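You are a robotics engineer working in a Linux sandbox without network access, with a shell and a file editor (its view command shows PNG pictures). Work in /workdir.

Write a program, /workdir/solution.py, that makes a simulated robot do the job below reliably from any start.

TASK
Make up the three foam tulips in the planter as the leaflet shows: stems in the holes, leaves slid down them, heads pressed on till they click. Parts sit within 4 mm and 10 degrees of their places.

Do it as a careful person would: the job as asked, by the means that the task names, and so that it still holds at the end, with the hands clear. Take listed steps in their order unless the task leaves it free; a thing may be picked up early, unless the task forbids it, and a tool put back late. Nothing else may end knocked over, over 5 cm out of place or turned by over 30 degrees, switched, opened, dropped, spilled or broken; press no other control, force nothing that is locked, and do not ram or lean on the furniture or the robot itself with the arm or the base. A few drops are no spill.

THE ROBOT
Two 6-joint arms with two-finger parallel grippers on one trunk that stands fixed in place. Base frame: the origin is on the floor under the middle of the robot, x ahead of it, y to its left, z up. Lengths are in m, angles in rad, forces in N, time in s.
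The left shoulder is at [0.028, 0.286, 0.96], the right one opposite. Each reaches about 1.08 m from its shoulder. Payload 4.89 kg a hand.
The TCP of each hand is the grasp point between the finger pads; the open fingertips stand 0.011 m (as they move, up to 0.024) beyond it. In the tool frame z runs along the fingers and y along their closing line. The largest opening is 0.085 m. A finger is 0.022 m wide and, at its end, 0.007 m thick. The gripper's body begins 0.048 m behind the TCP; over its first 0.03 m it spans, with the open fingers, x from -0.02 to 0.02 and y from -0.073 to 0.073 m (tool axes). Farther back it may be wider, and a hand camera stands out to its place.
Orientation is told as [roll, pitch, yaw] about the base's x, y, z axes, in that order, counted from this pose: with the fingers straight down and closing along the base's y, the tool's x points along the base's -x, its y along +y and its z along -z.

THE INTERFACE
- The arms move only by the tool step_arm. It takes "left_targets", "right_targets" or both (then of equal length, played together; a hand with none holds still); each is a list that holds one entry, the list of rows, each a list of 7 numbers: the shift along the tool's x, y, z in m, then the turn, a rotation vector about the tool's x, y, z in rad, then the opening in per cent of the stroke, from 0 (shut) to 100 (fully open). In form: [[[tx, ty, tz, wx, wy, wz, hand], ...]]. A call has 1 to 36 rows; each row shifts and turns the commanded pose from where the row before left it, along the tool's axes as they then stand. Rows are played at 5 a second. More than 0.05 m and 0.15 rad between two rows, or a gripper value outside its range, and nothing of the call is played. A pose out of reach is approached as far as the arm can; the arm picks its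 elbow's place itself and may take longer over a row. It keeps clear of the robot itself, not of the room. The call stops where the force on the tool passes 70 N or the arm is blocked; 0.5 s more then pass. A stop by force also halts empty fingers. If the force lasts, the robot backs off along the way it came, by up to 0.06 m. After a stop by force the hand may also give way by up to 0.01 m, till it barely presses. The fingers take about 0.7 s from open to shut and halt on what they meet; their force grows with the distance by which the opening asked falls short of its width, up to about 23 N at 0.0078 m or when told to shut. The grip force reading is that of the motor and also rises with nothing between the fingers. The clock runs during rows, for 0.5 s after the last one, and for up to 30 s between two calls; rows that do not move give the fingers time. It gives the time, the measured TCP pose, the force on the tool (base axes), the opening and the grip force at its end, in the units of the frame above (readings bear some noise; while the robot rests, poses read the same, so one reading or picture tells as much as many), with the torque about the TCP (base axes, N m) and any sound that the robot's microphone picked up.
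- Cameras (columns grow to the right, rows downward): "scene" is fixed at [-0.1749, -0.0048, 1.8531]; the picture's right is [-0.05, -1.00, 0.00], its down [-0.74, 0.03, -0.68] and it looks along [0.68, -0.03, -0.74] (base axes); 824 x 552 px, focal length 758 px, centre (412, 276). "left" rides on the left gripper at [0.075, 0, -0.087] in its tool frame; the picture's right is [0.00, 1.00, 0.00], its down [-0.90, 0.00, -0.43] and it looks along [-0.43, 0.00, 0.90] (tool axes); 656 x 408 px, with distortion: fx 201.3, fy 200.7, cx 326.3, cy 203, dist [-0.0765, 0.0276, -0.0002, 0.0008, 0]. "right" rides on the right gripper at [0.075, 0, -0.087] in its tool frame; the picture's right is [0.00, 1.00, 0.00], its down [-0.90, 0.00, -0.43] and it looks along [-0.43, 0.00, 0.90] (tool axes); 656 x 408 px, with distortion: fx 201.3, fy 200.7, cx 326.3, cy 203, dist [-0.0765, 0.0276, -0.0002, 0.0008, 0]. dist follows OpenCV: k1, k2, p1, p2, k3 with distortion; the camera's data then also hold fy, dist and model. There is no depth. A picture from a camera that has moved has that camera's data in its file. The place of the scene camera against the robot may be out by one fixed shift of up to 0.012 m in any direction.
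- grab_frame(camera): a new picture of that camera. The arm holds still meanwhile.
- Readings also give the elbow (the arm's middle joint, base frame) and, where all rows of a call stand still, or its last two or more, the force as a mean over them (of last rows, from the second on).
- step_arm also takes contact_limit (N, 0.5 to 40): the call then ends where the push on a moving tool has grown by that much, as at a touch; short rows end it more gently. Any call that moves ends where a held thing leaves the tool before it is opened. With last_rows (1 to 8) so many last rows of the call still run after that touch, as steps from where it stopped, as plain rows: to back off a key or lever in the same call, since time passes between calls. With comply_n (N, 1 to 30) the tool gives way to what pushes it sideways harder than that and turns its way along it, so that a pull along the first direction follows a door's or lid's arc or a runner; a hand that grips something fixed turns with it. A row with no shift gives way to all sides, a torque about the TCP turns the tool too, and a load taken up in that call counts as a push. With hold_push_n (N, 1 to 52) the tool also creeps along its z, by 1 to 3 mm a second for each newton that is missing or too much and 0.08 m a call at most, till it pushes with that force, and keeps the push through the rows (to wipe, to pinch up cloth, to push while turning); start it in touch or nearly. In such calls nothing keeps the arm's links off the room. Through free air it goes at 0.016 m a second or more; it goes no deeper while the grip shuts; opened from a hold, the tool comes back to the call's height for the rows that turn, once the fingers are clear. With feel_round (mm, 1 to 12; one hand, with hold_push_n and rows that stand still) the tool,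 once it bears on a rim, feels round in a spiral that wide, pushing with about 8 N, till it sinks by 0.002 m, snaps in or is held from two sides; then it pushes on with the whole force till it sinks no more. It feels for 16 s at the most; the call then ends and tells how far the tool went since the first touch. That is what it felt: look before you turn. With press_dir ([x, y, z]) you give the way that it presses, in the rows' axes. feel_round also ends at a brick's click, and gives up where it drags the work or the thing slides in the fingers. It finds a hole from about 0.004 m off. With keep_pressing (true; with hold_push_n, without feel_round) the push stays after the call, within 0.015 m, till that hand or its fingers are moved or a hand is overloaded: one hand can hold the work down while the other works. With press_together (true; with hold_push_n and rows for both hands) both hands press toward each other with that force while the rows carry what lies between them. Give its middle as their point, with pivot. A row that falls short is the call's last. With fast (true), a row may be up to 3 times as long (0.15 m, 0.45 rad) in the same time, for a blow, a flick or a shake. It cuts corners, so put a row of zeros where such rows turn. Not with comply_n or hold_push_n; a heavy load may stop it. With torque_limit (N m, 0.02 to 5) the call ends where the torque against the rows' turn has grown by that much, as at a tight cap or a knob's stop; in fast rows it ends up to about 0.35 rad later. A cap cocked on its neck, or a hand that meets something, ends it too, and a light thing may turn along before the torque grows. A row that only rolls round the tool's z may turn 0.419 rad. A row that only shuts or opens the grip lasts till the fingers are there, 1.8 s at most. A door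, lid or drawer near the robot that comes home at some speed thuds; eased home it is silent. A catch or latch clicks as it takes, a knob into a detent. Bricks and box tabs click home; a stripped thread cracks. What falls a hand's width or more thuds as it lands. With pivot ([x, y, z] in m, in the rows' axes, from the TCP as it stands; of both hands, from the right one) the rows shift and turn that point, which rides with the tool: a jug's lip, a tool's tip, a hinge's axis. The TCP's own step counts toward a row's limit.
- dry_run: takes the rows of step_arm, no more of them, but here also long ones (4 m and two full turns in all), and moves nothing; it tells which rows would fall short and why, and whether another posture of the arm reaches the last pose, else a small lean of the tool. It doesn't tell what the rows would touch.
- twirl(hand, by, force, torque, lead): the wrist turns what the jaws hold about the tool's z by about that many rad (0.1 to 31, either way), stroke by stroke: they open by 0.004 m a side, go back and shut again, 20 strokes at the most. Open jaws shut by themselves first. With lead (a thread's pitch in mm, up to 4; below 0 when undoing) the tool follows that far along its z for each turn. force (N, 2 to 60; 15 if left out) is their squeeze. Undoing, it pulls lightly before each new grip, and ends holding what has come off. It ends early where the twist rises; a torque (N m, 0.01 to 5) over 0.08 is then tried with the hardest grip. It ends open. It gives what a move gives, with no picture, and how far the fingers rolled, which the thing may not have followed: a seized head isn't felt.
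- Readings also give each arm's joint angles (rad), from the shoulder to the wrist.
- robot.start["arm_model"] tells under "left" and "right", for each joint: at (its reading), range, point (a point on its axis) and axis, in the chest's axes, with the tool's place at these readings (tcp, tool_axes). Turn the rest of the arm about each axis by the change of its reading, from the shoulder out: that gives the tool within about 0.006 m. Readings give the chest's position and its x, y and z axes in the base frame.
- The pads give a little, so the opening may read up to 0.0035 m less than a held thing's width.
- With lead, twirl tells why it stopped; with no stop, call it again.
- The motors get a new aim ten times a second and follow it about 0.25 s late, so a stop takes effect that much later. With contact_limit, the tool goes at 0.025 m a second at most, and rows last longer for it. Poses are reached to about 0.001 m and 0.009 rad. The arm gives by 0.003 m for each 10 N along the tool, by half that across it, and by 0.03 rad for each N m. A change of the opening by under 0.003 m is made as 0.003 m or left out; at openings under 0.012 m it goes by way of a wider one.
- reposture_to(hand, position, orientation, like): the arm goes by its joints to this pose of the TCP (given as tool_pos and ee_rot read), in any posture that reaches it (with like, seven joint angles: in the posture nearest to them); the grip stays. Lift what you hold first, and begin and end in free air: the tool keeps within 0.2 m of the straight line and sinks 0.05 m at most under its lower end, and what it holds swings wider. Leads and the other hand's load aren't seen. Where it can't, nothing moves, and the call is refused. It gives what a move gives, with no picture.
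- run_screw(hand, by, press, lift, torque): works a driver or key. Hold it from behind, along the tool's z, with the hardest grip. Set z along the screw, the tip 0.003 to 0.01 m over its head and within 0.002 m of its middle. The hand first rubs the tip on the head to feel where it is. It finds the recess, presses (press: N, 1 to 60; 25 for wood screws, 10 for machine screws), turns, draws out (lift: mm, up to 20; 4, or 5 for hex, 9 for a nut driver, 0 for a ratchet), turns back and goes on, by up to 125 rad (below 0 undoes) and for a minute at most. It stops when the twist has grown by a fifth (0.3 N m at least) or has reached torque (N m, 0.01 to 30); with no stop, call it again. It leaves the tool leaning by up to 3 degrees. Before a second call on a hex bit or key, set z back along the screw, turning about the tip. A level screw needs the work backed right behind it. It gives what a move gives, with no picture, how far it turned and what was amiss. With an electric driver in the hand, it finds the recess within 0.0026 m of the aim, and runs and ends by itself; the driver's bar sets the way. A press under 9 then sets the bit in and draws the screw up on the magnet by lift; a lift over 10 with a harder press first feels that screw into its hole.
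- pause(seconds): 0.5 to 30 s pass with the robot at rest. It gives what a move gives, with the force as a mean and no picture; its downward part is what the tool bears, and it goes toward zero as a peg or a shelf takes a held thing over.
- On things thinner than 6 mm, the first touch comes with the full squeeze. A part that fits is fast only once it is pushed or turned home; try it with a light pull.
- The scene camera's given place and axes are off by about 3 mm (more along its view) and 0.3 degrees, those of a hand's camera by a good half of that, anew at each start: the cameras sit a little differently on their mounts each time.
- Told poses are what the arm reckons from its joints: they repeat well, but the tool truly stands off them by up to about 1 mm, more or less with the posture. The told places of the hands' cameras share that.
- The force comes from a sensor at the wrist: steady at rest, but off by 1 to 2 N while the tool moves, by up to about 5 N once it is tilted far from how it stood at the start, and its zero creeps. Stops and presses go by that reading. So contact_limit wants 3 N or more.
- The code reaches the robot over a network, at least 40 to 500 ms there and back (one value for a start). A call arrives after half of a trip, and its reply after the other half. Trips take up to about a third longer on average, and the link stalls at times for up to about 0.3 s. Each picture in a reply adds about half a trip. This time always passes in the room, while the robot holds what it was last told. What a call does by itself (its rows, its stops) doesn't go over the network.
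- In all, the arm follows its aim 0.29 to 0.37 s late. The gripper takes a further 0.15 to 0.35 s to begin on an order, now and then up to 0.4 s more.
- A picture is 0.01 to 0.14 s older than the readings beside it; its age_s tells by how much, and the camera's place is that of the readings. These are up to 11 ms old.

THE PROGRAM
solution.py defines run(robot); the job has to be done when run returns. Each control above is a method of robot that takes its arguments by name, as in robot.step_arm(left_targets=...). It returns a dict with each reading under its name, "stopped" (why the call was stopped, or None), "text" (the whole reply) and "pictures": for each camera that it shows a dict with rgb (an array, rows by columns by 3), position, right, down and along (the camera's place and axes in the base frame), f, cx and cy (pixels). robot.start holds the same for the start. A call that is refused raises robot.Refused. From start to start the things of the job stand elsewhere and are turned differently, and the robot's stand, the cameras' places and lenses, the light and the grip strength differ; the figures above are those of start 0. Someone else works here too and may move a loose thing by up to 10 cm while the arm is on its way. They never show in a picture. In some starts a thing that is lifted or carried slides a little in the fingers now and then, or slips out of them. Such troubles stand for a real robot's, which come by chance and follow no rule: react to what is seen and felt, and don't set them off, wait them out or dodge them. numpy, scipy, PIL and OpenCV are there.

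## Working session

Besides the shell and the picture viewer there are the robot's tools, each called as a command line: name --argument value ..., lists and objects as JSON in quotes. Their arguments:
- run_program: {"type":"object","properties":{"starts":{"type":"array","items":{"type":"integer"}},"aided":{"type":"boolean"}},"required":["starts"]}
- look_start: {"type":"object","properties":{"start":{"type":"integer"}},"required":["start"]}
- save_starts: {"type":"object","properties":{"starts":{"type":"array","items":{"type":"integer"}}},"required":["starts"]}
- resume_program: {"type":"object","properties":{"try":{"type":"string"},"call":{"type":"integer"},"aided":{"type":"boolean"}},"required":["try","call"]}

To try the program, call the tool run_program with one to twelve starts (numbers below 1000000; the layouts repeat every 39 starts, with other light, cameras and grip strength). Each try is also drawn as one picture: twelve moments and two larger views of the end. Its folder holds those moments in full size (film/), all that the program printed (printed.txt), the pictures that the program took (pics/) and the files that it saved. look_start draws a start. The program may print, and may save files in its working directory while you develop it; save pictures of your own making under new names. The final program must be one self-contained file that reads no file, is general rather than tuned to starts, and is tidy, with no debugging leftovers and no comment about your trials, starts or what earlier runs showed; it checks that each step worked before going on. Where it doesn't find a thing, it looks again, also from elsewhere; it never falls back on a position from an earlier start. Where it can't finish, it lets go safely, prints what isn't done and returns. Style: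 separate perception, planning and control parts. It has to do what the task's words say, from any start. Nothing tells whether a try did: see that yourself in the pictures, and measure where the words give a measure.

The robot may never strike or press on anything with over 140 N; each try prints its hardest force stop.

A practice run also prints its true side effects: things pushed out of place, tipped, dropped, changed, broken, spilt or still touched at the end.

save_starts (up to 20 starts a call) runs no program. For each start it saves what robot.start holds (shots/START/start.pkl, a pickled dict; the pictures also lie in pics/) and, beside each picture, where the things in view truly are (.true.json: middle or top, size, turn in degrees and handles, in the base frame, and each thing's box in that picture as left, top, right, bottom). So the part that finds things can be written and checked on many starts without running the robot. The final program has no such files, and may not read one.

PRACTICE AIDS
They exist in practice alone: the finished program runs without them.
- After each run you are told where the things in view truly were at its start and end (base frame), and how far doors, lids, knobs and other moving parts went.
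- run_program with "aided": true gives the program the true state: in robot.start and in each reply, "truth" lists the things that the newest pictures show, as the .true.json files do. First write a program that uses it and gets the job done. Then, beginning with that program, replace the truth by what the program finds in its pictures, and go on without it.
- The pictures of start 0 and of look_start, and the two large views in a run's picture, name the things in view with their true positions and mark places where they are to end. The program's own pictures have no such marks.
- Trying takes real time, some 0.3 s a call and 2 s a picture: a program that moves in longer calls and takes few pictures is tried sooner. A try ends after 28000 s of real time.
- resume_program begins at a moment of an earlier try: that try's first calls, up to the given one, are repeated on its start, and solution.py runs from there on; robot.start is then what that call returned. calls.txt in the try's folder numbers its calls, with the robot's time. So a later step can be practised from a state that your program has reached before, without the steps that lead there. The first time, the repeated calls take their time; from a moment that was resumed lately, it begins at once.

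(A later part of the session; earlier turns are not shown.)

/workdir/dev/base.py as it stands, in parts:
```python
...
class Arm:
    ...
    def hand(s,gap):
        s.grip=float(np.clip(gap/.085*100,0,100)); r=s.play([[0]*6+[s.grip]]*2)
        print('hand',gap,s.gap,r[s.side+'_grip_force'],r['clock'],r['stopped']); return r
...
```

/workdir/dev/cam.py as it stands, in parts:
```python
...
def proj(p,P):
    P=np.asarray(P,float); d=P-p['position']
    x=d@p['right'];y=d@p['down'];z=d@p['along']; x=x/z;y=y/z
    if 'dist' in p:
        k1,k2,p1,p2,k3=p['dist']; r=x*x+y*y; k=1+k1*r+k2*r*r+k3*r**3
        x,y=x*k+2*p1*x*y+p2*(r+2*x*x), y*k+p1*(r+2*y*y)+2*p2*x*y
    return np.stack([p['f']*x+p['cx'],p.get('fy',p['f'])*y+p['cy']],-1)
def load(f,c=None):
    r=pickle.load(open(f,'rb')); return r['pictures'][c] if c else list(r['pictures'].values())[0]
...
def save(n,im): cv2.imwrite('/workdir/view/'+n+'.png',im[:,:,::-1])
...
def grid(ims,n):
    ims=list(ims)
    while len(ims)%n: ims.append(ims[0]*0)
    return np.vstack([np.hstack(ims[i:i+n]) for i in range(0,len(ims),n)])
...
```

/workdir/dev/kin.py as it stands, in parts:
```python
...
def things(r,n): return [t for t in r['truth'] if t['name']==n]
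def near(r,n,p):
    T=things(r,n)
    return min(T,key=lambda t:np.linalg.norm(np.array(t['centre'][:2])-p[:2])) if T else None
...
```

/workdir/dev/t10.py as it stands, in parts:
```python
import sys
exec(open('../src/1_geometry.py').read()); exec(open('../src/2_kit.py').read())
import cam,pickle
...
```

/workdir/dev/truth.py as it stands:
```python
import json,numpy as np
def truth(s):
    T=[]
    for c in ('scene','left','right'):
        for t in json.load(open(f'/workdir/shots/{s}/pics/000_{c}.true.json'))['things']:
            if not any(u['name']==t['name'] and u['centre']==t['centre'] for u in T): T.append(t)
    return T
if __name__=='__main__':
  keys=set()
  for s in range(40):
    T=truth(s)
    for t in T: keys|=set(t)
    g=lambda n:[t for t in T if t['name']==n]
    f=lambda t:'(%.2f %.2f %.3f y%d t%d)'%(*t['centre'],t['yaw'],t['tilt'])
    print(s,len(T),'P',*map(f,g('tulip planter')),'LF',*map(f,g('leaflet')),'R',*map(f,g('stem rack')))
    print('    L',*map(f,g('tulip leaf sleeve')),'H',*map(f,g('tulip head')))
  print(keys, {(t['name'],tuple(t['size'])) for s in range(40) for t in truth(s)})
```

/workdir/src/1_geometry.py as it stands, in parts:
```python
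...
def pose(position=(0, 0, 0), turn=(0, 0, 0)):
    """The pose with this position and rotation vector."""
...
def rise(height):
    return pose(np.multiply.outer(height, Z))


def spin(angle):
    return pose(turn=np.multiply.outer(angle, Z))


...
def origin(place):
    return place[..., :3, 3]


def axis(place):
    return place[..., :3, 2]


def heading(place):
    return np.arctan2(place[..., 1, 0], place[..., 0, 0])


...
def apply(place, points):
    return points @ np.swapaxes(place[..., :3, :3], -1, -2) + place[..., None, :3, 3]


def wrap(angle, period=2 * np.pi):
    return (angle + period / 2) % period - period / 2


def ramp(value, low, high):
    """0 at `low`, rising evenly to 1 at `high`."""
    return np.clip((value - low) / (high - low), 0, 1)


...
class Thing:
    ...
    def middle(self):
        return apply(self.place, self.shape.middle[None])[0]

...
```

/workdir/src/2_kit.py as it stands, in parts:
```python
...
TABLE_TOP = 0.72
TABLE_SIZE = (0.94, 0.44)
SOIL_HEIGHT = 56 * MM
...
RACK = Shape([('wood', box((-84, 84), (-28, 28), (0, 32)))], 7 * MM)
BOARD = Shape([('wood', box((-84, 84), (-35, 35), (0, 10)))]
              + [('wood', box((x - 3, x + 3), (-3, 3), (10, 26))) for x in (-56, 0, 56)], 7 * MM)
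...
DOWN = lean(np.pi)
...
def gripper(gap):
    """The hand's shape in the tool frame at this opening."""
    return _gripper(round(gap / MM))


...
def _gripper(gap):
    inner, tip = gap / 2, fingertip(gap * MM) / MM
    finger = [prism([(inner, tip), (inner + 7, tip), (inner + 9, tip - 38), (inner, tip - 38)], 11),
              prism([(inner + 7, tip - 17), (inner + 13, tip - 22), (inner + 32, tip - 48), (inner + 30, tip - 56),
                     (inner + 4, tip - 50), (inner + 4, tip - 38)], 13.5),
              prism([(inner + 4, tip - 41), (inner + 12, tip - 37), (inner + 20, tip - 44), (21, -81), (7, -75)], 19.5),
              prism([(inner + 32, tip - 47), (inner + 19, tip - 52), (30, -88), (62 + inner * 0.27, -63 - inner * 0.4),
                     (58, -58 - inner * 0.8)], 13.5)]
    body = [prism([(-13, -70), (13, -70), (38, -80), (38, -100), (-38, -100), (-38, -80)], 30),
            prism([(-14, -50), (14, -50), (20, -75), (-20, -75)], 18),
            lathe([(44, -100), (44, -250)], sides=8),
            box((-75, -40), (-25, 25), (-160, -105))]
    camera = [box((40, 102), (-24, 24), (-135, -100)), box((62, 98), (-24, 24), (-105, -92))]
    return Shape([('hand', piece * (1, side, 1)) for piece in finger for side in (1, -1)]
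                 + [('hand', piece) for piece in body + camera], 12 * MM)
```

View /workdir/view/a.png

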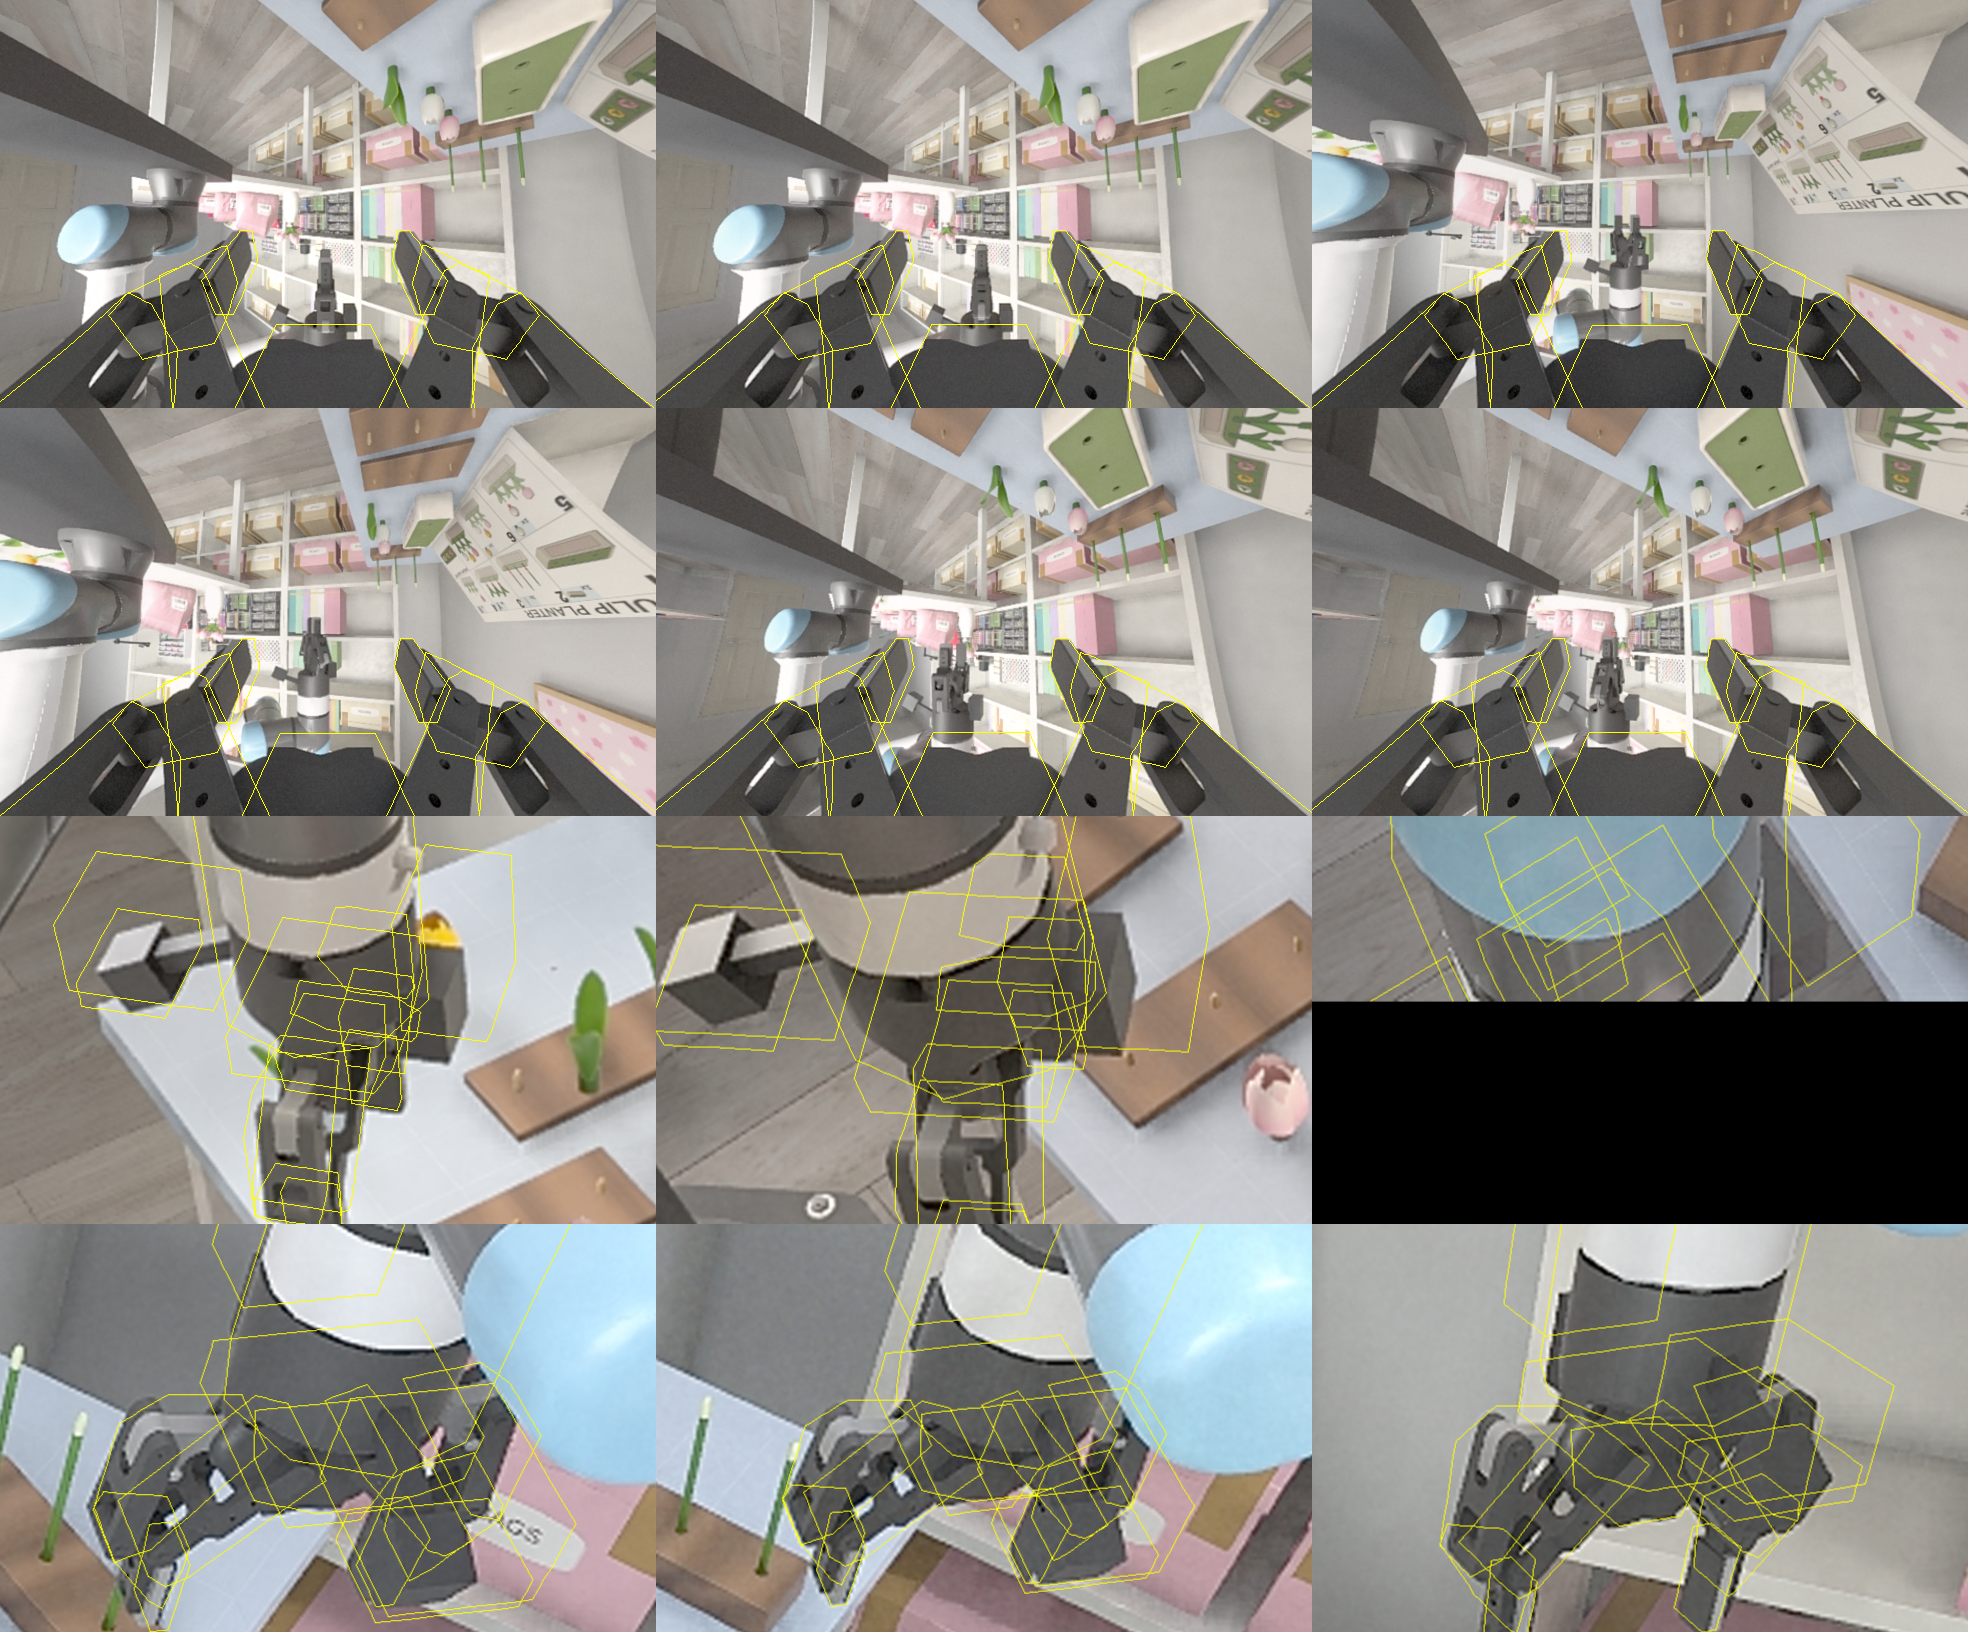

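```bash
cd /workdir/src; python - <<'E'
s=open('2_kit.py').read()
s=s.replace("""            box((-75, -40), (-25, 25), (-160, -105))]
    camera = [box((40, 102), (-24, 24), (-135, -100)), box((62, 98), (-24, 24), (-105, -92))]
""","""            box((-64, -30), (-24, 24), (-145, -88))]
    camera = [box((40, 80), (-8, 8), (-128, -102)), box((62, 102), (-15, 15), (-120, -82))]
""")
open('2_kit.py','w').write(s)
E
cat > 3_perception.py <<'E'
# =============================================================================
# Perception
# =============================================================================

def band(value, low, high, soft):
    return ramp(value, low - soft, low) * ramp(value, high + soft, high)


# How well a pixel fits each colour, from 0 to 1. `red` and `blue` are the logarithms of R/G and B/G
# less those of the table top, and `light` is the brightness over that of the table top.
COLOURS = {
    'table': lambda red, blue, light: ramp(red - blue, 0.16, 0.06) * ramp(blue, -0.2, -0.1) * ramp(light, 0.35, 0.5),
    'soil': lambda red, blue, light: band(red, -0.12, 0.06, 0.08) * band(blue, -0.85, -0.48, 0.15),
    'green': lambda red, blue, light: ramp(red, -0.08, -0.2) * ramp(blue, -0.2, -0.4),
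    'wood': lambda red, blue, light: band(red, 0.28, 0.6, 0.08) * band(blue, -0.6, -0.27, 0.09),
    'pink': lambda red, blue, light: ramp(red, 0.16, 0.25) * ramp(blue + 0.1 * red, -0.24, -0.16),
    'yellow': lambda red, blue, light: ramp(red, 0.05, 0.2) * ramp(blue, -0.6, -0.9),
    'white': lambda red, blue, light: (band(red, 0.08, 0.22, 0.07) * band(blue, -0.36, -0.13, 0.08)
                                       * ramp(light, 0.2, 0.35)),
    'pale': lambda red, blue, light: (band(red, -0.05, 0.13, 0.07) * band(blue, -0.42, -0.17, 0.1)
                                      * ramp(light, 0.25, 0.5)),
    'cream': lambda red, blue, light: (band(red, 0.08, 0.25, 0.07) * band(blue, -0.32, -0.12, 0.08)
                                       * ramp(light, 0.35, 0.5)),
}


class Camera:
    """What is learnt of one camera: how it truly sits on its mount, and its colour cast."""

    def __init__(self):
        self.seat = np.eye(4)
        self.cast = np.array([-0.1, 0.1])


class View:
    """One picture, freed of lens distortion. `hand` is the gripper that shows in it, if any."""

    def __init__(self, picture, camera, hand=None):
        self.camera, self.hand = camera, hand
        self.told = told_pose(picture)
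        self.focal = np.array([picture['f'], picture.get('fy', picture['f'])])
        self.centre = np.array([picture['cx'], picture['cy']])
        self.rgb = np.asarray(picture['rgb'], np.float32)
        self.size = self.rgb.shape[1::-1]
        self.inside = np.ones(self.rgb.shape[:2], np.float32)
        if picture.get('dist') is not None:
            lens = np.array([[self.focal[0], 0, self.centre[0]], [0, self.focal[1], self.centre[1]], [0, 0, 1]])
            maps = cv2.initUndistortRectifyMap(lens, np.asarray(picture['dist'], float), None, lens, self.size,
                                               cv2.CV_32FC1)
            self.rgb = cv2.remap(self.rgb, *maps, cv2.INTER_CUBIC).clip(0, 255)
            self.inside = cv2.remap(self.inside, *maps, cv2.INTER_NEAREST)
        smooth = cv2.GaussianBlur(self.rgb, (0, 0), 0.6) + 6
        self.chroma = np.log(smooth[..., ::2] / smooth[..., 1:2])
        self.light = smooth.max(-1) / np.percentile(smooth[..., 1], 75)
        self.colour_maps = {}

    @property
    def place(self):
        return self.told @ self.camera.seat

    def project(self, points):
        """The pixels of points in the base frame; those behind the camera land far outside."""
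        place = self.place
        local = (points - origin(place)) @ place[:3, :3]
        return local[..., :2] / np.maximum(local[..., 2:], 3 * MM) * self.focal + self.centre

    def rays(self, pixels):
        flat = (pixels - self.centre) / self.focal
        return np.concatenate([flat, np.ones_like(flat[..., :1])], -1) @ self.place[:3, :3].T

    def colour(self, name):
        key = (name, *self.camera.cast)
        if key not in self.colour_maps:
            red, blue = np.moveaxis(self.chroma - self.camera.cast.astype(np.float32), -1, 0)
            self.colour_maps[key] = COLOURS[name](red, blue, self.light) * self.inside
        return self.colour_maps[key]

    def cover(self, things):
        """1 where these things show in the picture, with a small margin."""
        mask = np.zeros(self.size[::-1], np.uint8)
        for thing in things:
            for corners in thing.shape.corners:
                points = apply(thing.place, corners)
                if ((points - origin(self.place)) @ axis(self.place)).max() > 25 * MM:
                    pixels = self.project(points).clip(-2e4, 2e4).round().astype(np.int32)
                    cv2.fillConvexPoly(mask, cv2.convexHull(pixels), 1)
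        return cv2.dilate(mask, np.ones((3, 3))).astype(np.float32)

    @functools.cached_property
    def clear(self):
        """1 where the picture shows the room and not the own hand."""
        return self.inside * (1 - self.cover([self.hand] if self.hand else []))

    def hides(self, points, things):
        """Which of the points lie behind the own hand or one of the things."""
        eye = origin(self.place)
        rays = points - eye
        hidden = np.zeros(len(points), bool)
        for thing in [*things, *([self.hand] if self.hand else [])]:
            nearest = np.clip(rays @ (thing.middle - eye) / (rays * rays).sum(1), 0, 1)[:, None] * rays + eye
            if len(points) and norm(nearest - thing.middle).min() < thing.shape.radius:
                local = inv(thing.place)
                hits = thing.shape.hits(apply(local, eye[None])[0], rays @ local[:3, :3].T)
                hidden |= ((hits > 0) & (hits < 0.995)).any(1)
        return hidden


def told_pose(picture):
    place = pose(picture['position'])
    place[:3, :3] = np.column_stack([picture['right'], picture['down'], picture['along']])
    return place


def sample(image, pixels):
    """The image's values at a 2-D array of pixels; 0 outside."""
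    return cv2.remap(image, pixels.clip(-1e4, 1e4).astype(np.float32), None, cv2.INTER_LINEAR)


# --- Large things, found on maps of a level plane ------------------------------------------------

class Plan:
    """A level grid of points about a pose, onto which pictures are laid."""

    def __init__(self, place, reach, cell):
        self.place, self.cell = place, cell
        self.half = round(reach / cell)
        steps = np.arange(-self.half, self.half + 1) * cell
        self.points = apply(place, np.stack([*np.meshgrid(steps, steps), np.zeros((len(steps),) * 2)], -1))

    def votes(self, views, colour, ignore=()):
        """For each view and cell: 1 if it has the colour, -1 if not, 0 if it is not seen."""
        votes = []
        for view in views:
            seen = view.clear * (1 - view.cover(ignore))
            votes.append(sample((2 * view.colour(colour) - 1) * seen, view.project(self.points)))
        return np.array(votes)

    def best_rectangle(self, evidence, size, border, turns):
        """The pose of the rectangle with most evidence in it and least around it, and its score."""
        inner, outer = [tuple(2 * round((side / 2 + more) / self.cell) + 1 for side in size) for more in (0, border)]
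        best = (-np.inf, None)
        for turn in turns:
            matrix = cv2.getRotationMatrix2D((self.half, self.half), turn / DEG, 1)
            turned = cv2.warpAffine(evidence, matrix, evidence.shape)
            within, total = [cv2.boxFilter(turned, -1, k, normalize=False, borderType=cv2.BORDER_CONSTANT)
                             for k in (inner, outer)]
            _, score, _, cell = cv2.minMaxLoc((2 * within - total) / np.prod(outer))
            if score > best[0]:
                best = (score, self.place @ spin(turn) @ pose([*(np.array(cell) - self.half) * self.cell, 0]))
        return best[1], best[0]


def find_planter(views, near, reach, ignore=()):
    """The planter's pose but for a half turn, from its soil, or None."""
    plan = Plan(pose([*near[:2], TABLE_TOP + SOIL_HEIGHT]), reach, 3 * MM)
    votes = plan.votes(views, 'soil', ignore)
    evidence = (votes.sum(0) / np.maximum(np.abs(votes).sum(0), min(len(views), 2)) + 0.6).astype(np.float32)
    place, score = plan.best_rectangle(evidence, (0.155, 0.065), 12 * MM, np.arange(0, 180, 3) * DEG)
    return (rise(-SOIL_HEIGHT) @ place, score)


def learn_cast(views, middle, reach):
    """Takes each camera's colour cast from the table top, the bluest wide surface about `middle`."""
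    plan = Plan(pose([*middle[:2], TABLE_TOP]), reach, 4 * MM)
    for camera in {view.camera for view in views}:
        found = []
        for view in (view for view in views if view.camera is camera):
            pixels = view.project(plan.points)
            usable = sample(view.clear * band(view.light, 0.6, 3, 0.01) * (view.rgb.max(-1) < 250), pixels) > 0.99
            found.append(sample(cv2.blur(view.chroma, (3, 3)), pixels)[usable])
        found = np.vstack(found)
        if len(found) > 1500:
            blueness = found[:, 1] - found[:, 0]
            camera.cast = np.median(found[(blueness > np.percentile(blueness, 65)) & (found[:, 1] > -0.1)], axis=0)


def find_table(views, planter):
    """The pose of the table top, with y toward the wall behind it."""
    plan = Plan(pose([*origin(planter)[:2], TABLE_TOP]), 0.9, 6 * MM)
    votes = plan.votes(views, 'table')
    evidence = np.where(votes.max(0) > 0, votes.max(0), 0.3 * votes.min(0)).astype(np.float32)
    place, score = plan.best_rectangle(evidence, TABLE_SIZE, 50 * MM, np.arange(0, 180, 1) * DEG)
    return (place if place[:3, 1] @ origin(place) > 0 else place @ spin(np.pi)), score


def find_leaflet(views, table):
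    """The leaflet's pose: it stands along the wall, where its panel best covers the table."""
    across, up = np.meshgrid(np.arange(-0.24, 0.241, 0.008), np.arange(-0.024, 0.12, 0.008))
    panel = (np.abs(across) < 0.21) & (up > 0)
    probes = np.stack([across, np.where(up > 0, up / 2, up), np.maximum(up, 0) * 0.866], -1).reshape(-1, 3)
    shifts = np.array([(x, y, 0) for x in np.arange(-0.26, 0.26, 0.005) for y in np.arange(-0.06, 0.07, 0.005)])
    score = 0
    for view in views:
        seen = sample((view.colour('table') - 0.3) * view.clear, view.project(apply(table @ pose(shifts), probes)))
        score = score + seen @ np.where(panel.ravel(), -1, 1)
    return table @ pose(shifts[np.argmax(score)])


def find_holders(views, table, ignore):
    """The stem rack and the boards."""
    holders = []
    for name, shape, size, height in [('rack', RACK, (0.168, 0.056), 32 * MM)] + [('board', BOARD, (0.168, 0.07), 10 * MM)] * 2:
        plan = Plan(table @ rise(height), 0.52, 3 * MM)
        votes = plan.votes(views, 'wood', [*ignore, *holders])
        evidence = (votes.sum(0) / np.maximum(np.abs(votes).sum(0), 1) + 0.3).astype(np.float32)
        place, score = plan.best_rectangle(evidence, size, 6 * MM, np.arange(0, 180, 2) * DEG)
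        holders.append(Thing(name, shape, rise(-height) @ place))
    return holders


# --- Exact poses, from outlines ------------------------------------------------------------------

def outline(view, shape, place, others):
    """Points on the shape's visible colour borders, their outward normals in the picture and their colours."""
    points, normals, pieces = [], [], []
    for piece, corners in enumerate(shape.corners):
        corners = apply(place, corners)
        pixels = view.project(corners).clip(-2e3, 2e3)
        ring = cv2.convexHull(pixels.astype(np.float32), returnPoints=False).ravel()
        ring = np.append(ring, ring[0])
        sides = np.diff(pixels[ring], axis=0)
        lengths = np.append(0, np.cumsum(norm(sides)))
        marks = np.arange(0.7, lengths[-1], 1.5 + lengths[-1] / 150)
        side = sides[np.searchsorted(lengths, marks) - 1]
        points.append(np.column_stack([np.interp(marks, lengths, corners[ring, k]) for k in range(3)]))
        normals.append(side[:, ::-1] * (1, -1) / norm(side)[:, None])
        pieces.append(np.full(len(marks), piece))
    points, normals, pieces = map(np.concatenate, (points, normals, pieces))
    pixels, local, colours = view.project(points), inv(place), shape.colours[pieces]
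    eye = apply(local, origin(view.place)[None])[0]
    keep = ((pixels > 4) & (pixels < np.subtract(view.size, 5))).all(1)
    for offset in (-0.3, 0.8):
        hits = shape.hits(eye, view.rays(pixels + offset * normals) @ local[:3, :3].T)
        same = np.isfinite(hits.min(1)) & (shape.colours[hits.argmin(1)] == colours)
        keep &= same if offset < 0 else ~same
    keep[keep] = ~view.hides(points[keep], others)
    return points[keep], normals[keep], colours[keep]


def find_edges(view, pixels, normals, colours, reach):
    """For each outline point, how far along its normal the picture's edge lies, and how sure that is."""
    steps = np.arange(-2 * reach - 6, 2 * reach + 7) / 2
    lines = pixels[:, None] + steps[:, None] * normals[:, None]
    rgb = sample(view.rgb, lines)
    own = np.zeros(lines.shape[:2], np.float32)
    for colour in set(colours):
        own[colours == colour] = sample(view.colour(colour), lines[colours == colour])

    def shifted(values, by):
        return values[:, 6 + by:values.shape[1] - 6 + by]

    before, slope, after = [norm(shifted(rgb, k + 1) - shifted(rgb, k - 1)) for k in (-1, 0, 1)]
    within = np.maximum(shifted(own, -2), np.maximum(shifted(own, -3), shifted(own, -4)))
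    beyond = (shifted(own, 3) + shifted(own, 5)) / 2
    contrast = slope / (shifted(rgb, 0).mean(-1) + 30)
    sure = contrast / (contrast + 0.06) * (0.15 + 0.85 * within) * (1 - 0.75 * beyond)
    sure *= (slope >= before) & (slope > after)
    best = np.arange(len(pixels)), np.argmax(sure / (1 + (steps[6:-6] / reach) ** 2), axis=1)
    bend = np.maximum(2 * slope - before - after, 1e-6)[best]
    return steps[6:-6][best[1]] + np.clip((after - before)[best] / (4 * bend), -0.3, 0.3), sure[best]


def fit(shape, place, views, freedom, frame=None, others=(), reach=6):
    """Moves a pose till the shape's outline lies on the pictures' edges.

    `freedom` holds how far it may plausibly shift along and turn about the axes of `frame`, and `reach`
    how many pixels it may be out. Returns the pose and the share of its outline that was found.
    """
    frame = pose(origin(place)) if frame is None else frame
    freedom, change = np.asarray(freedom, float), np.zeros(6)
    for slack in (reach, reach * 0.7, max(reach / 3, 3), 3, 2, 2):
        now = frame @ pose(change[:3], change[3:]) @ inv(frame) @ place
        matrix, vector = np.eye(6), -change / freedom
        found, total = 0, 0
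        for view in views:
            points, normals, colours = outline(view, shape, now, others)
            if len(points) < 6:
                continue
            pixels = view.project(points)
            miss, sure = find_edges(view, pixels, normals, colours, int(np.ceil(slack)))
            moves = [np.broadcast_to(a, points.shape) for a in frame[:3, :3].T]
            moves += [np.cross(a, points - origin(frame)) for a in frame[:3, :3].T]
            slopes = np.column_stack([((view.project(points + 1e-5 * move) - pixels) * normals).sum(1) * 1e5
                                      for move in moves]) * freedom
            blur = np.hypot(0.5, 0.4 * MM * view.focal[0] / norm(points - origin(view.place)))
            weight = sure ** 2 / (1 + (miss / (blur * slack / 2)) ** 2) / blur ** 2 * min(0.6, 40 / len(points))
            # An outline that is too wide or too narrow all round says nothing of the pose.
            evenly = weight / (weight.sum() + 4)
            matrix += (slopes.T * weight) @ (slopes - evenly @ slopes)
            vector += (slopes.T * weight) @ (miss - evenly @ miss)
            found += (ramp(sure, 0.1, 0.35) * ramp(np.abs(miss) / blur, 2.5, 1.5)).sum()
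            total += len(points)
        change += np.linalg.solve(matrix, vector) * freedom
    return frame @ pose(change[:3], change[3:]) @ inv(frame) @ place, found / (total + 8)


E
cd ../dev; cat > lib.py <<'E'
import sys,glob,pickle,time,os
for f in sorted(glob.glob('/workdir/src/[0-9]_*.py')): exec(compile(open(f).read(),f,'exec'))
import cam as C
from truth import truth
np.set_printoptions(precision=2,suppress=True,linewidth=170)
def tool_of(r,side): return pose(r[side+'_tool_pos'],Rotation.from_euler('xyz',r[side+'_ee_rot']).as_rotvec())@DOWN
def start_views(s):
    st=pickle.load(open(f'/workdir/shots/{s}/start.pkl','rb')); cams={c:Camera() for c in st['pictures']}
    return st,cams,[View(p,cams[c],None if c=='scene' else Thing('hand',gripper(.085),tool_of(st,c))) for c,p in st['pictures'].items()]
def tpose(t,h): return pose(np.array(t['centre'])-Z*h)@spin(t['yaw']*DEG)
def overlay(view,items,k=4,r=45,centre=None,others=(),gamma=.8):
    c=view.project(items[0].middle if centre is None else centre); M=np.array([[-1/k,0,c[0]+r],[0,-1/k,c[1]+r]])
    im=cv2.warpAffine((255*(view.rgb/255)**gamma).astype(np.uint8),M,(int(2*r*k),)*2,flags=cv2.INTER_CUBIC|cv2.WARP_INVERSE_MAP)
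    for t in items:
        pts,n,col=outline(view,t.shape,t.place,others)
        for q in (c+r-view.project(pts))*k: cv2.circle(im,tuple(np.round(q).astype(int)),1,(255,0,0),-1)
    return im
E
cat > t11.py <<'E'
from lib import *
for s in range(40):
    st,cams,V=start_views(s); T=truth(s); t0=time.time()
    p,sc=find_planter(V,[.6,0],1.); tp=[t for t in T if t['name']=='tulip planter'][0]
    learn_cast(V,origin(p),.2); tb,ts=find_table(V,p); lf=find_leaflet(V,tb)
    tl=[t for t in T if t['name']=='leaflet']
    e=''
    if tl:
        L=tpose(tl[0],.133)@pose([0,-.0965,0]); e='table %s %.0f leaflet %s'%(np.round(origin(inv(L)@tb)[:2]*1e3),heading(inv(L)@tb)/DEG,np.round(origin(inv(L)@lf)[:2]*1e3))
    print(s,'planter %.2f'%sc,np.round((origin(p)-tp['centre'])[:2]*1e3),round(wrap(heading(p)/DEG-tp['yaw'],180)),'%.2f'%ts,round(heading(tb)/DEG),np.round(origin(inv(tb)@lf)[:2]*1e3),e,np.concatenate([c.cast for c in cams.values()]),'%.1fs'%(time.time()-t0))
E
python t11.py
```

```text
0 planter 0.90 [-0. -3.] -1 0.44 -46 [-65.  15.] table [ 58. -20.] -2 leaflet [-7. -3.] [-0.07  0.08 -0.08  0.06 -0.05  0.04] 1.7s
1 planter 0.89 [3. 1.] -1 0.47 -45 [55. 30.]  [-0.1   0.06 -0.06  0.07  0.   -0.01] 1.7s
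2 planter 0.93 [ 1. -4.] -1 0.47 -45 [65. 25.] table [-60. -25.] 1 leaflet [4. 2.] [-0.03  0.03 -0.02  0.03 -0.02  0.03] 1.6s
3 planter 0.90 [4. 2.] 2 0.43 -45 [35. 30.] table [-46. -32.] -1 leaflet [-10.  -2.] [ 0.    0.   -0.01 -0.01 -0.01  0.01] 1.0s
4 planter 0.73 [3. 6.] -1 0.48 -45 [105.  40.]  [-0.02  0.03 -0.03  0.04 -0.06  0.04] 1.2s
5 planter 0.76 [-1.  2.] 2 0.48 -45 [30. 35.] table [-30. -33.] -0 leaflet [0. 2.] [-0.06  0.06 -0.07  0.06  0.    0.02] 1.0s
6 planter 0.94 [-3. -2.] -1 0.48 -45 [65. 30.]  [-0.07  0.05 -0.07  0.06 -0.03  0.04] 1.3s
7 planter 0.93 [-3. -0.] 0 0.45 -45 [50. 20.] table [-48. -23.] 2 leaflet [ 2. -1.] [-0.1   0.09 -0.1   0.09 -0.05  0.06] 1.4s
8 planter 0.95 [-3.  2.] 1 0.42 -45 [40. 40.] table [-38. -40.] -0 leaflet [2. 0.] [-0.09  0.05 -0.06  0.05 -0.05  0.04] 1.4s
9 planter 0.89 [-0.  1.] 2 0.43 -45 [40. 15.] table [-44. -13.] -0 leaflet [-4.  2.] [-0.07  0.06 -0.04  0.06 -0.16  0.11] 1.7s
10 planter 0.94 [-5. -2.] 2 0.45 -45 [35. 25.]  [-0.06  0.02 -0.11  0.07 -0.07  0.05] 2.0s
11 planter 0.92 [-3.  1.] -1 0.49 -45 [35. 30.] table [-35. -35.] -0 leaflet [-0. -5.] [-0.09  0.09 -0.08  0.09 -0.15  0.13] 1.5s
12 planter 0.91 [-4.  2.] -1 0.46 -45 [30. 25.] table [-35. -27.] -0 leaflet [-5. -2.] [-0.1   0.12 -0.11  0.15 -0.08  0.09] 1.2s
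13 planter 0.91 [ 1. -3.] -2 0.45 -45 [30. 15.] table [-28. -19.] 1 leaflet [ 1. -3.] [-0.08  0.07 -0.06  0.06 -0.03  0.05] 1.4s
14 planter 0.83 [-4.  4.] 0 0.44 -45 [35. 25.] table [-39. -26.] -0 leaflet [-4. -1.] [-0.02  0.04 -0.    0.02 -0.06  0.04] 1.2s
15 planter 0.89 [1. 1.] 0 0.46 -46 [50. 25.] table [-63. -20.] -2 leaflet [-13.   3.] [-0.04  0.07 -0.    0.04 -0.06  0.06] 1.5s
16 planter 0.83 [-2. -8.] -1 0.47 -45 [45. 30.] table [-40. -35.] 1 leaflet [ 4. -4.] [-0.06  0.08 -0.06  0.07 -0.05  0.05] 1.2s
17 planter 0.93 [-1. -2.] 1 0.43 -45 [-30.  30.] table [ 33. -34.] 1 leaflet [ 2. -5.] [-0.05  0.05 -0.06  0.07 -0.03  0.04] 1.4s
18 planter 0.81 [1. 3.] 0 0.43 -45 [50. 35.] table [-62. -39.] -0 leaflet [-12.  -4.] [-0.02  0.03  0.02  0.01 -0.02  0.06] 1.1s
19 planter 0.66 [-1. -0.] 0 0.44 -91 [80. 20.]  [-0.08  0.1  -0.07  0.1  -0.06  0.09] 1.2s
20 planter 0.90 [-2.  1.] 1 0.51 -45 [60. 30.] table [-65. -30.] -1 leaflet [-4. -1.] [-0.06  0.06 -0.08  0.05 -0.04  0.06] 1.0s
21 planter 0.88 [-6.  3.] -2 0.45 0 [20. 35.] table [-22. -27.] -1 leaflet [-2.  8.] [-0.17  0.13 -0.06  0.07 -0.07  0.07] 1.1s
22 planter 0.90 [ 3. -1.] 2 0.46 -45 [10. 25.] table [-19. -25.] -1 leaflet [-8. -0.] [-0.01  0.04 -0.03  0.05 -0.01  0.03] 0.9s
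23 planter 0.71 [5. 1.] -3 0.48 -90 [15. 20.]  [ 0.01  0.   -0.02  0.05 -0.03  0.01] 1.0s
24 planter 0.87 [-1.  3.] 0 0.49 -46 [20. 30.] table [-31. -26.] -1 leaflet [-11.   4.] [-0.02  0.06 -0.02  0.05 -0.03 -0.  ] 1.0s
25 planter 0.84 [-5. -3.] -2 0.43 -45 [-50.  35.] table [ 29. -36.] -0 leaflet [-21.  -1.] [-0.12  0.12 -0.03  0.09 -0.07  0.07] 1.1s
26 planter 0.81 [2. 2.] 2 0.43 -45 [30. 35.] table [-29. -31.] -0 leaflet [1. 4.] [-0.03  0.06 -0.03  0.06 -0.04  0.07] 0.9s
27 planter 0.86 [-1. -3.] 0 0.46 -45 [25. 25.] table [-28. -29.] -0 leaflet [-3. -4.] [-0.06  0.07 -0.06  0.05 -0.11  0.1 ] 1.0s
28 planter 0.90 [-4.  1.] -1 0.47 -45 [30. 15.] table [-29. -20.] -0 leaflet [ 1. -5.] [-0.    0.   -0.01  0.01 -0.03  0.02] 1.1s
29 planter 0.92 [-4. -3.] 0 0.44 -45 [25. 20.] table [-16. -26.] 1 leaflet [ 9. -5.] [-0.07  0.07 -0.05  0.06 -0.06  0.06] 1.6s
30 planter 0.92 [2. 1.] 1 0.39 -45 [60. 25.] table [-62. -22.] 1 leaflet [-2.  4.] [-0.08  0.07 -0.08  0.05 -0.05  0.03] 1.0s
31 planter 0.84 [-3.  5.] 2 0.44 -45 [35. 30.]  [-0.05  0.06 -0.09  0.09 -0.06  0.08] 0.9s
32 planter 0.95 [0. 3.] 0 0.47 -45 [30. 30.] table [-33. -28.] -0 leaflet [-3.  2.] [-0.03  0.02 -0.08  0.05 -0.03  0.01] 1.0s
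33 planter 0.95 [-0. -1.] 0 0.48 -45 [45. 35.] table [-40. -37.] 1 leaflet [ 4. -1.] [-0.05  0.01 -0.04  0.01 -0.06  0.01] 0.9s
34 planter 0.95 [ 3. -2.] 0 0.45 -45 [60. 30.] table [-63. -30.] 1 leaflet [-3.  1.] [-0.01  0.   -0.03  0.02 -0.03  0.01] 0.9s
35 planter 0.95 [3. 4.] -1 0.49 -101 [-185.   65.]  [-0.04  0.03 -0.01  0.02 -0.02 -0.  ] 1.0s
36 planter 0.93 [ 0. -1.] 2 0.46 -45 [20. 25.] table [-26. -26.] -0 leaflet [-6. -1.] [-0.09  0.12 -0.1   0.1  -0.06  0.09] 0.9s
37 planter 0.91 [-2. -3.] -2 0.48 -45 [35. 25.]  [-0.11  0.12 -0.1   0.11 -0.11  0.1 ] 1.0s
38 planter 0.90 [ 3. -1.] 2 0.41 -45 [10. 25.] table [ -8. -24.] 2 leaflet [2. 2.] [-0.04  0.03 -0.07  0.06 -0.04  0.02] 1.1s
39 planter 0.87 [ 6. -1.] -1 0.43 -45 [-65.  20.] table [ 66. -16.] -1 leaflet [2. 5.] [-0.08  0.08 -0.03  0.08 -0.04  0.06] 0.9s
```

```bash
cd /workdir/dev; cat > t12.py <<'E'
from lib import *
ims=[]
for s in (35,23):
    st,cams,V=start_views(s); p,sc=find_planter(V,[.6,0],1.); learn_cast(V,origin(p),.2)
    for v in V: ims.append(cv2.resize(v.rgb.astype(np.uint8),(600,373)))
    for v in V: ims.append(cv2.resize((np.dstack([v.colour('cream'),v.colour('soil')+.3*(1-v.clear),v.colour('table')]).clip(0,1)*255).astype(np.uint8),(600,373)))
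C.save('a',C.grid(ims,3))
E
python t12.py
```

```text
(no output)
```

View /workdir/view/a.png

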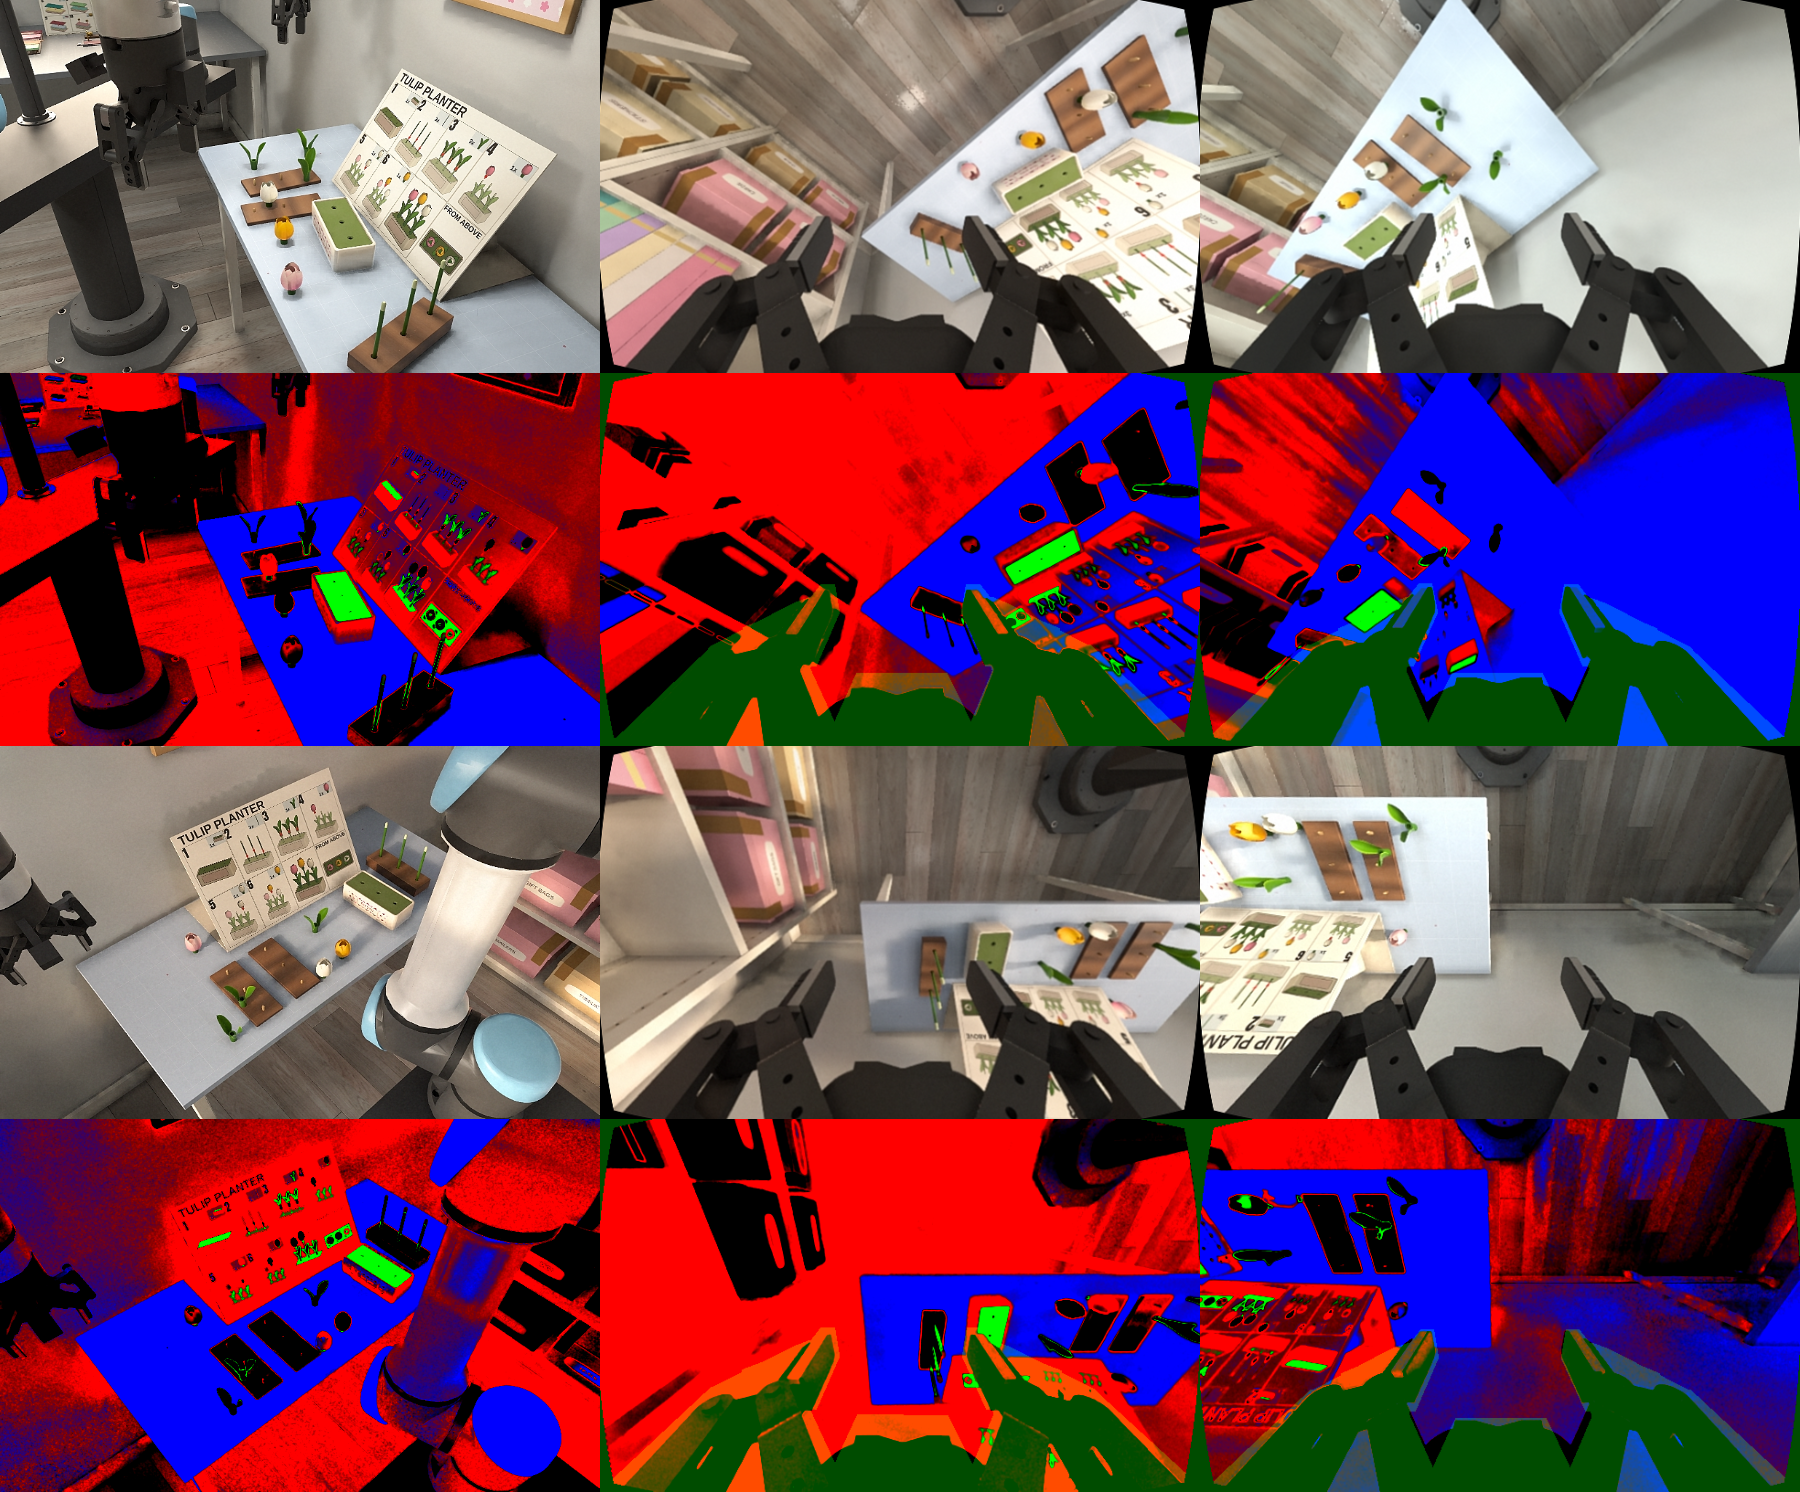

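```bash
cd /workdir/dev; cat > t13.py <<'E'
from lib import *
rng=np.random.default_rng(0); D=[]
for s in range(40):
    st,cams,V=start_views(s); T=truth(s)
    tp=[t for t in T if t['name']=='tulip planter'][0]; P=tpose(tp,.029)
    tl=[t for t in T if t['name']=='leaflet']
    if not tl: continue
    L=tpose(tl[0],.133)@pose([0,-.0965,0]); L[2,3]=.72
    S=dict(soil=apply(P,rng.uniform([-.06,-.025,.056],[.06,.025,.056],(200,3))),table=apply(L,rng.uniform([-.4,-.2,0],[.3,-.02,0],(300,3))),
      leaflet=apply(L,rng.uniform([-.2,.02,0],[.2,.29,0],(300,1,3))[:,0][:,[0,1,1]]*[1,.5,.866]),wall=apply(L,rng.uniform([-.5,.22,.03],[-.25,.22,.2],(300,3))))
    b=[t for t in T if 'board' in t['name']][0]; S['wood']=apply(tpose(b,.013),rng.uniform([-.025,-.07,.01],[.025,.07,.01],(200,3)))
    for k,v in enumerate(V):
        row={}
        for n,p in S.items():
            px=v.project(p)[None]; ok=sample(v.clear,px)[0]>.99; c=sample(v.rgb,px)[0][ok]
            if len(c)>100:
                if n=='table': c=c[np.argsort(c[:,0]/(c[:,2]+1))[len(c)//10:len(c)//2]]
                if n=='leaflet': c=c[np.argsort(-c[:,2])[:len(c)//2]]
                row[n]=np.median(c,0)
        D.append(row)
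im=np.full((900,1800,3),255,np.uint8); col=dict(soil=(128,128,0),table=(0,0,255),leaflet=(255,160,0),wall=(100,100,100),wood=(170,80,20))
for j,k in enumerate((0,.4)):
  f=lambda c:np.log(c+6)-k*np.log(275-c)
  for r in D:
    for n,c in r.items():
        g=f(c); cv2.circle(im,(int(j*900+c[1]*3.4),int(650-(g[0]-g[2])*600)),3,col[n],-1)
  for y in np.arange(-.4,1.1,.1): cv2.putText(im,'%.1f'%y,(j*900,int(650-y*600)),0,.4,0)
  for x in range(50,256,50): cv2.putText(im,'%d'%x,(int(j*900+x*3.4),890),0,.4,0)
  for n in ('soil','leaflet','wall','wood'):
    d=np.array([(f(r[n])-f(r['table'])) for r in D if n in r and 'table' in r and r[n][1]>50]); d=d[:,::2]-d[:,1:2]
    print(k,n,np.percentile(d,[3,25,50,75,97],axis=0).T.ravel())
  d=np.array([f(r['table']) for r in D if 'table' in r]); d=d[:,::2]-d[:,1:2]; print(k,'table',np.percentile(d,[3,25,50,75,97],axis=0).T.ravel())
C.save('a',im[::2,::2].copy() if 0 else cv2.resize(im,None,fx=.7,fy=.7,interpolation=cv2.INTER_AREA))
E
python t13.py
```

```text
0 soil [-0.08 -0.07 -0.07 -0.06 -0.05 -0.63 -0.61 -0.6  -0.59 -0.58]
0 leaflet [ 0.05  0.07  0.09  0.09  0.1  -0.14 -0.13 -0.12 -0.11 -0.07]
0 wall [ 0.03  0.05  0.05  0.06  0.08 -0.11 -0.08 -0.08 -0.07 -0.04]
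0 wood [ 0.24  0.29  0.33  0.36  0.39 -0.39 -0.35 -0.33 -0.27 -0.22]
0 table [-0.12 -0.07 -0.05 -0.02  0.01 -0.01  0.02  0.05  0.07  0.13]
0.4 soil [-0.1  -0.08 -0.07 -0.06 -0.04 -0.87 -0.78 -0.75 -0.73 -0.7 ]
0.4 leaflet [ 0.1   0.14  0.16  0.19  0.25 -0.33 -0.27 -0.25 -0.22 -0.17]
0.4 wall [ 0.04  0.07  0.09  0.11  0.16 -0.2  -0.14 -0.12 -0.11 -0.07]
0.4 wood [ 0.34  0.38  0.42  0.46  0.54 -0.51 -0.44 -0.4  -0.34 -0.29]
0.4 table [-0.2  -0.11 -0.08 -0.03  0.01 -0.01  0.04  0.09  0.12  0.25]
```

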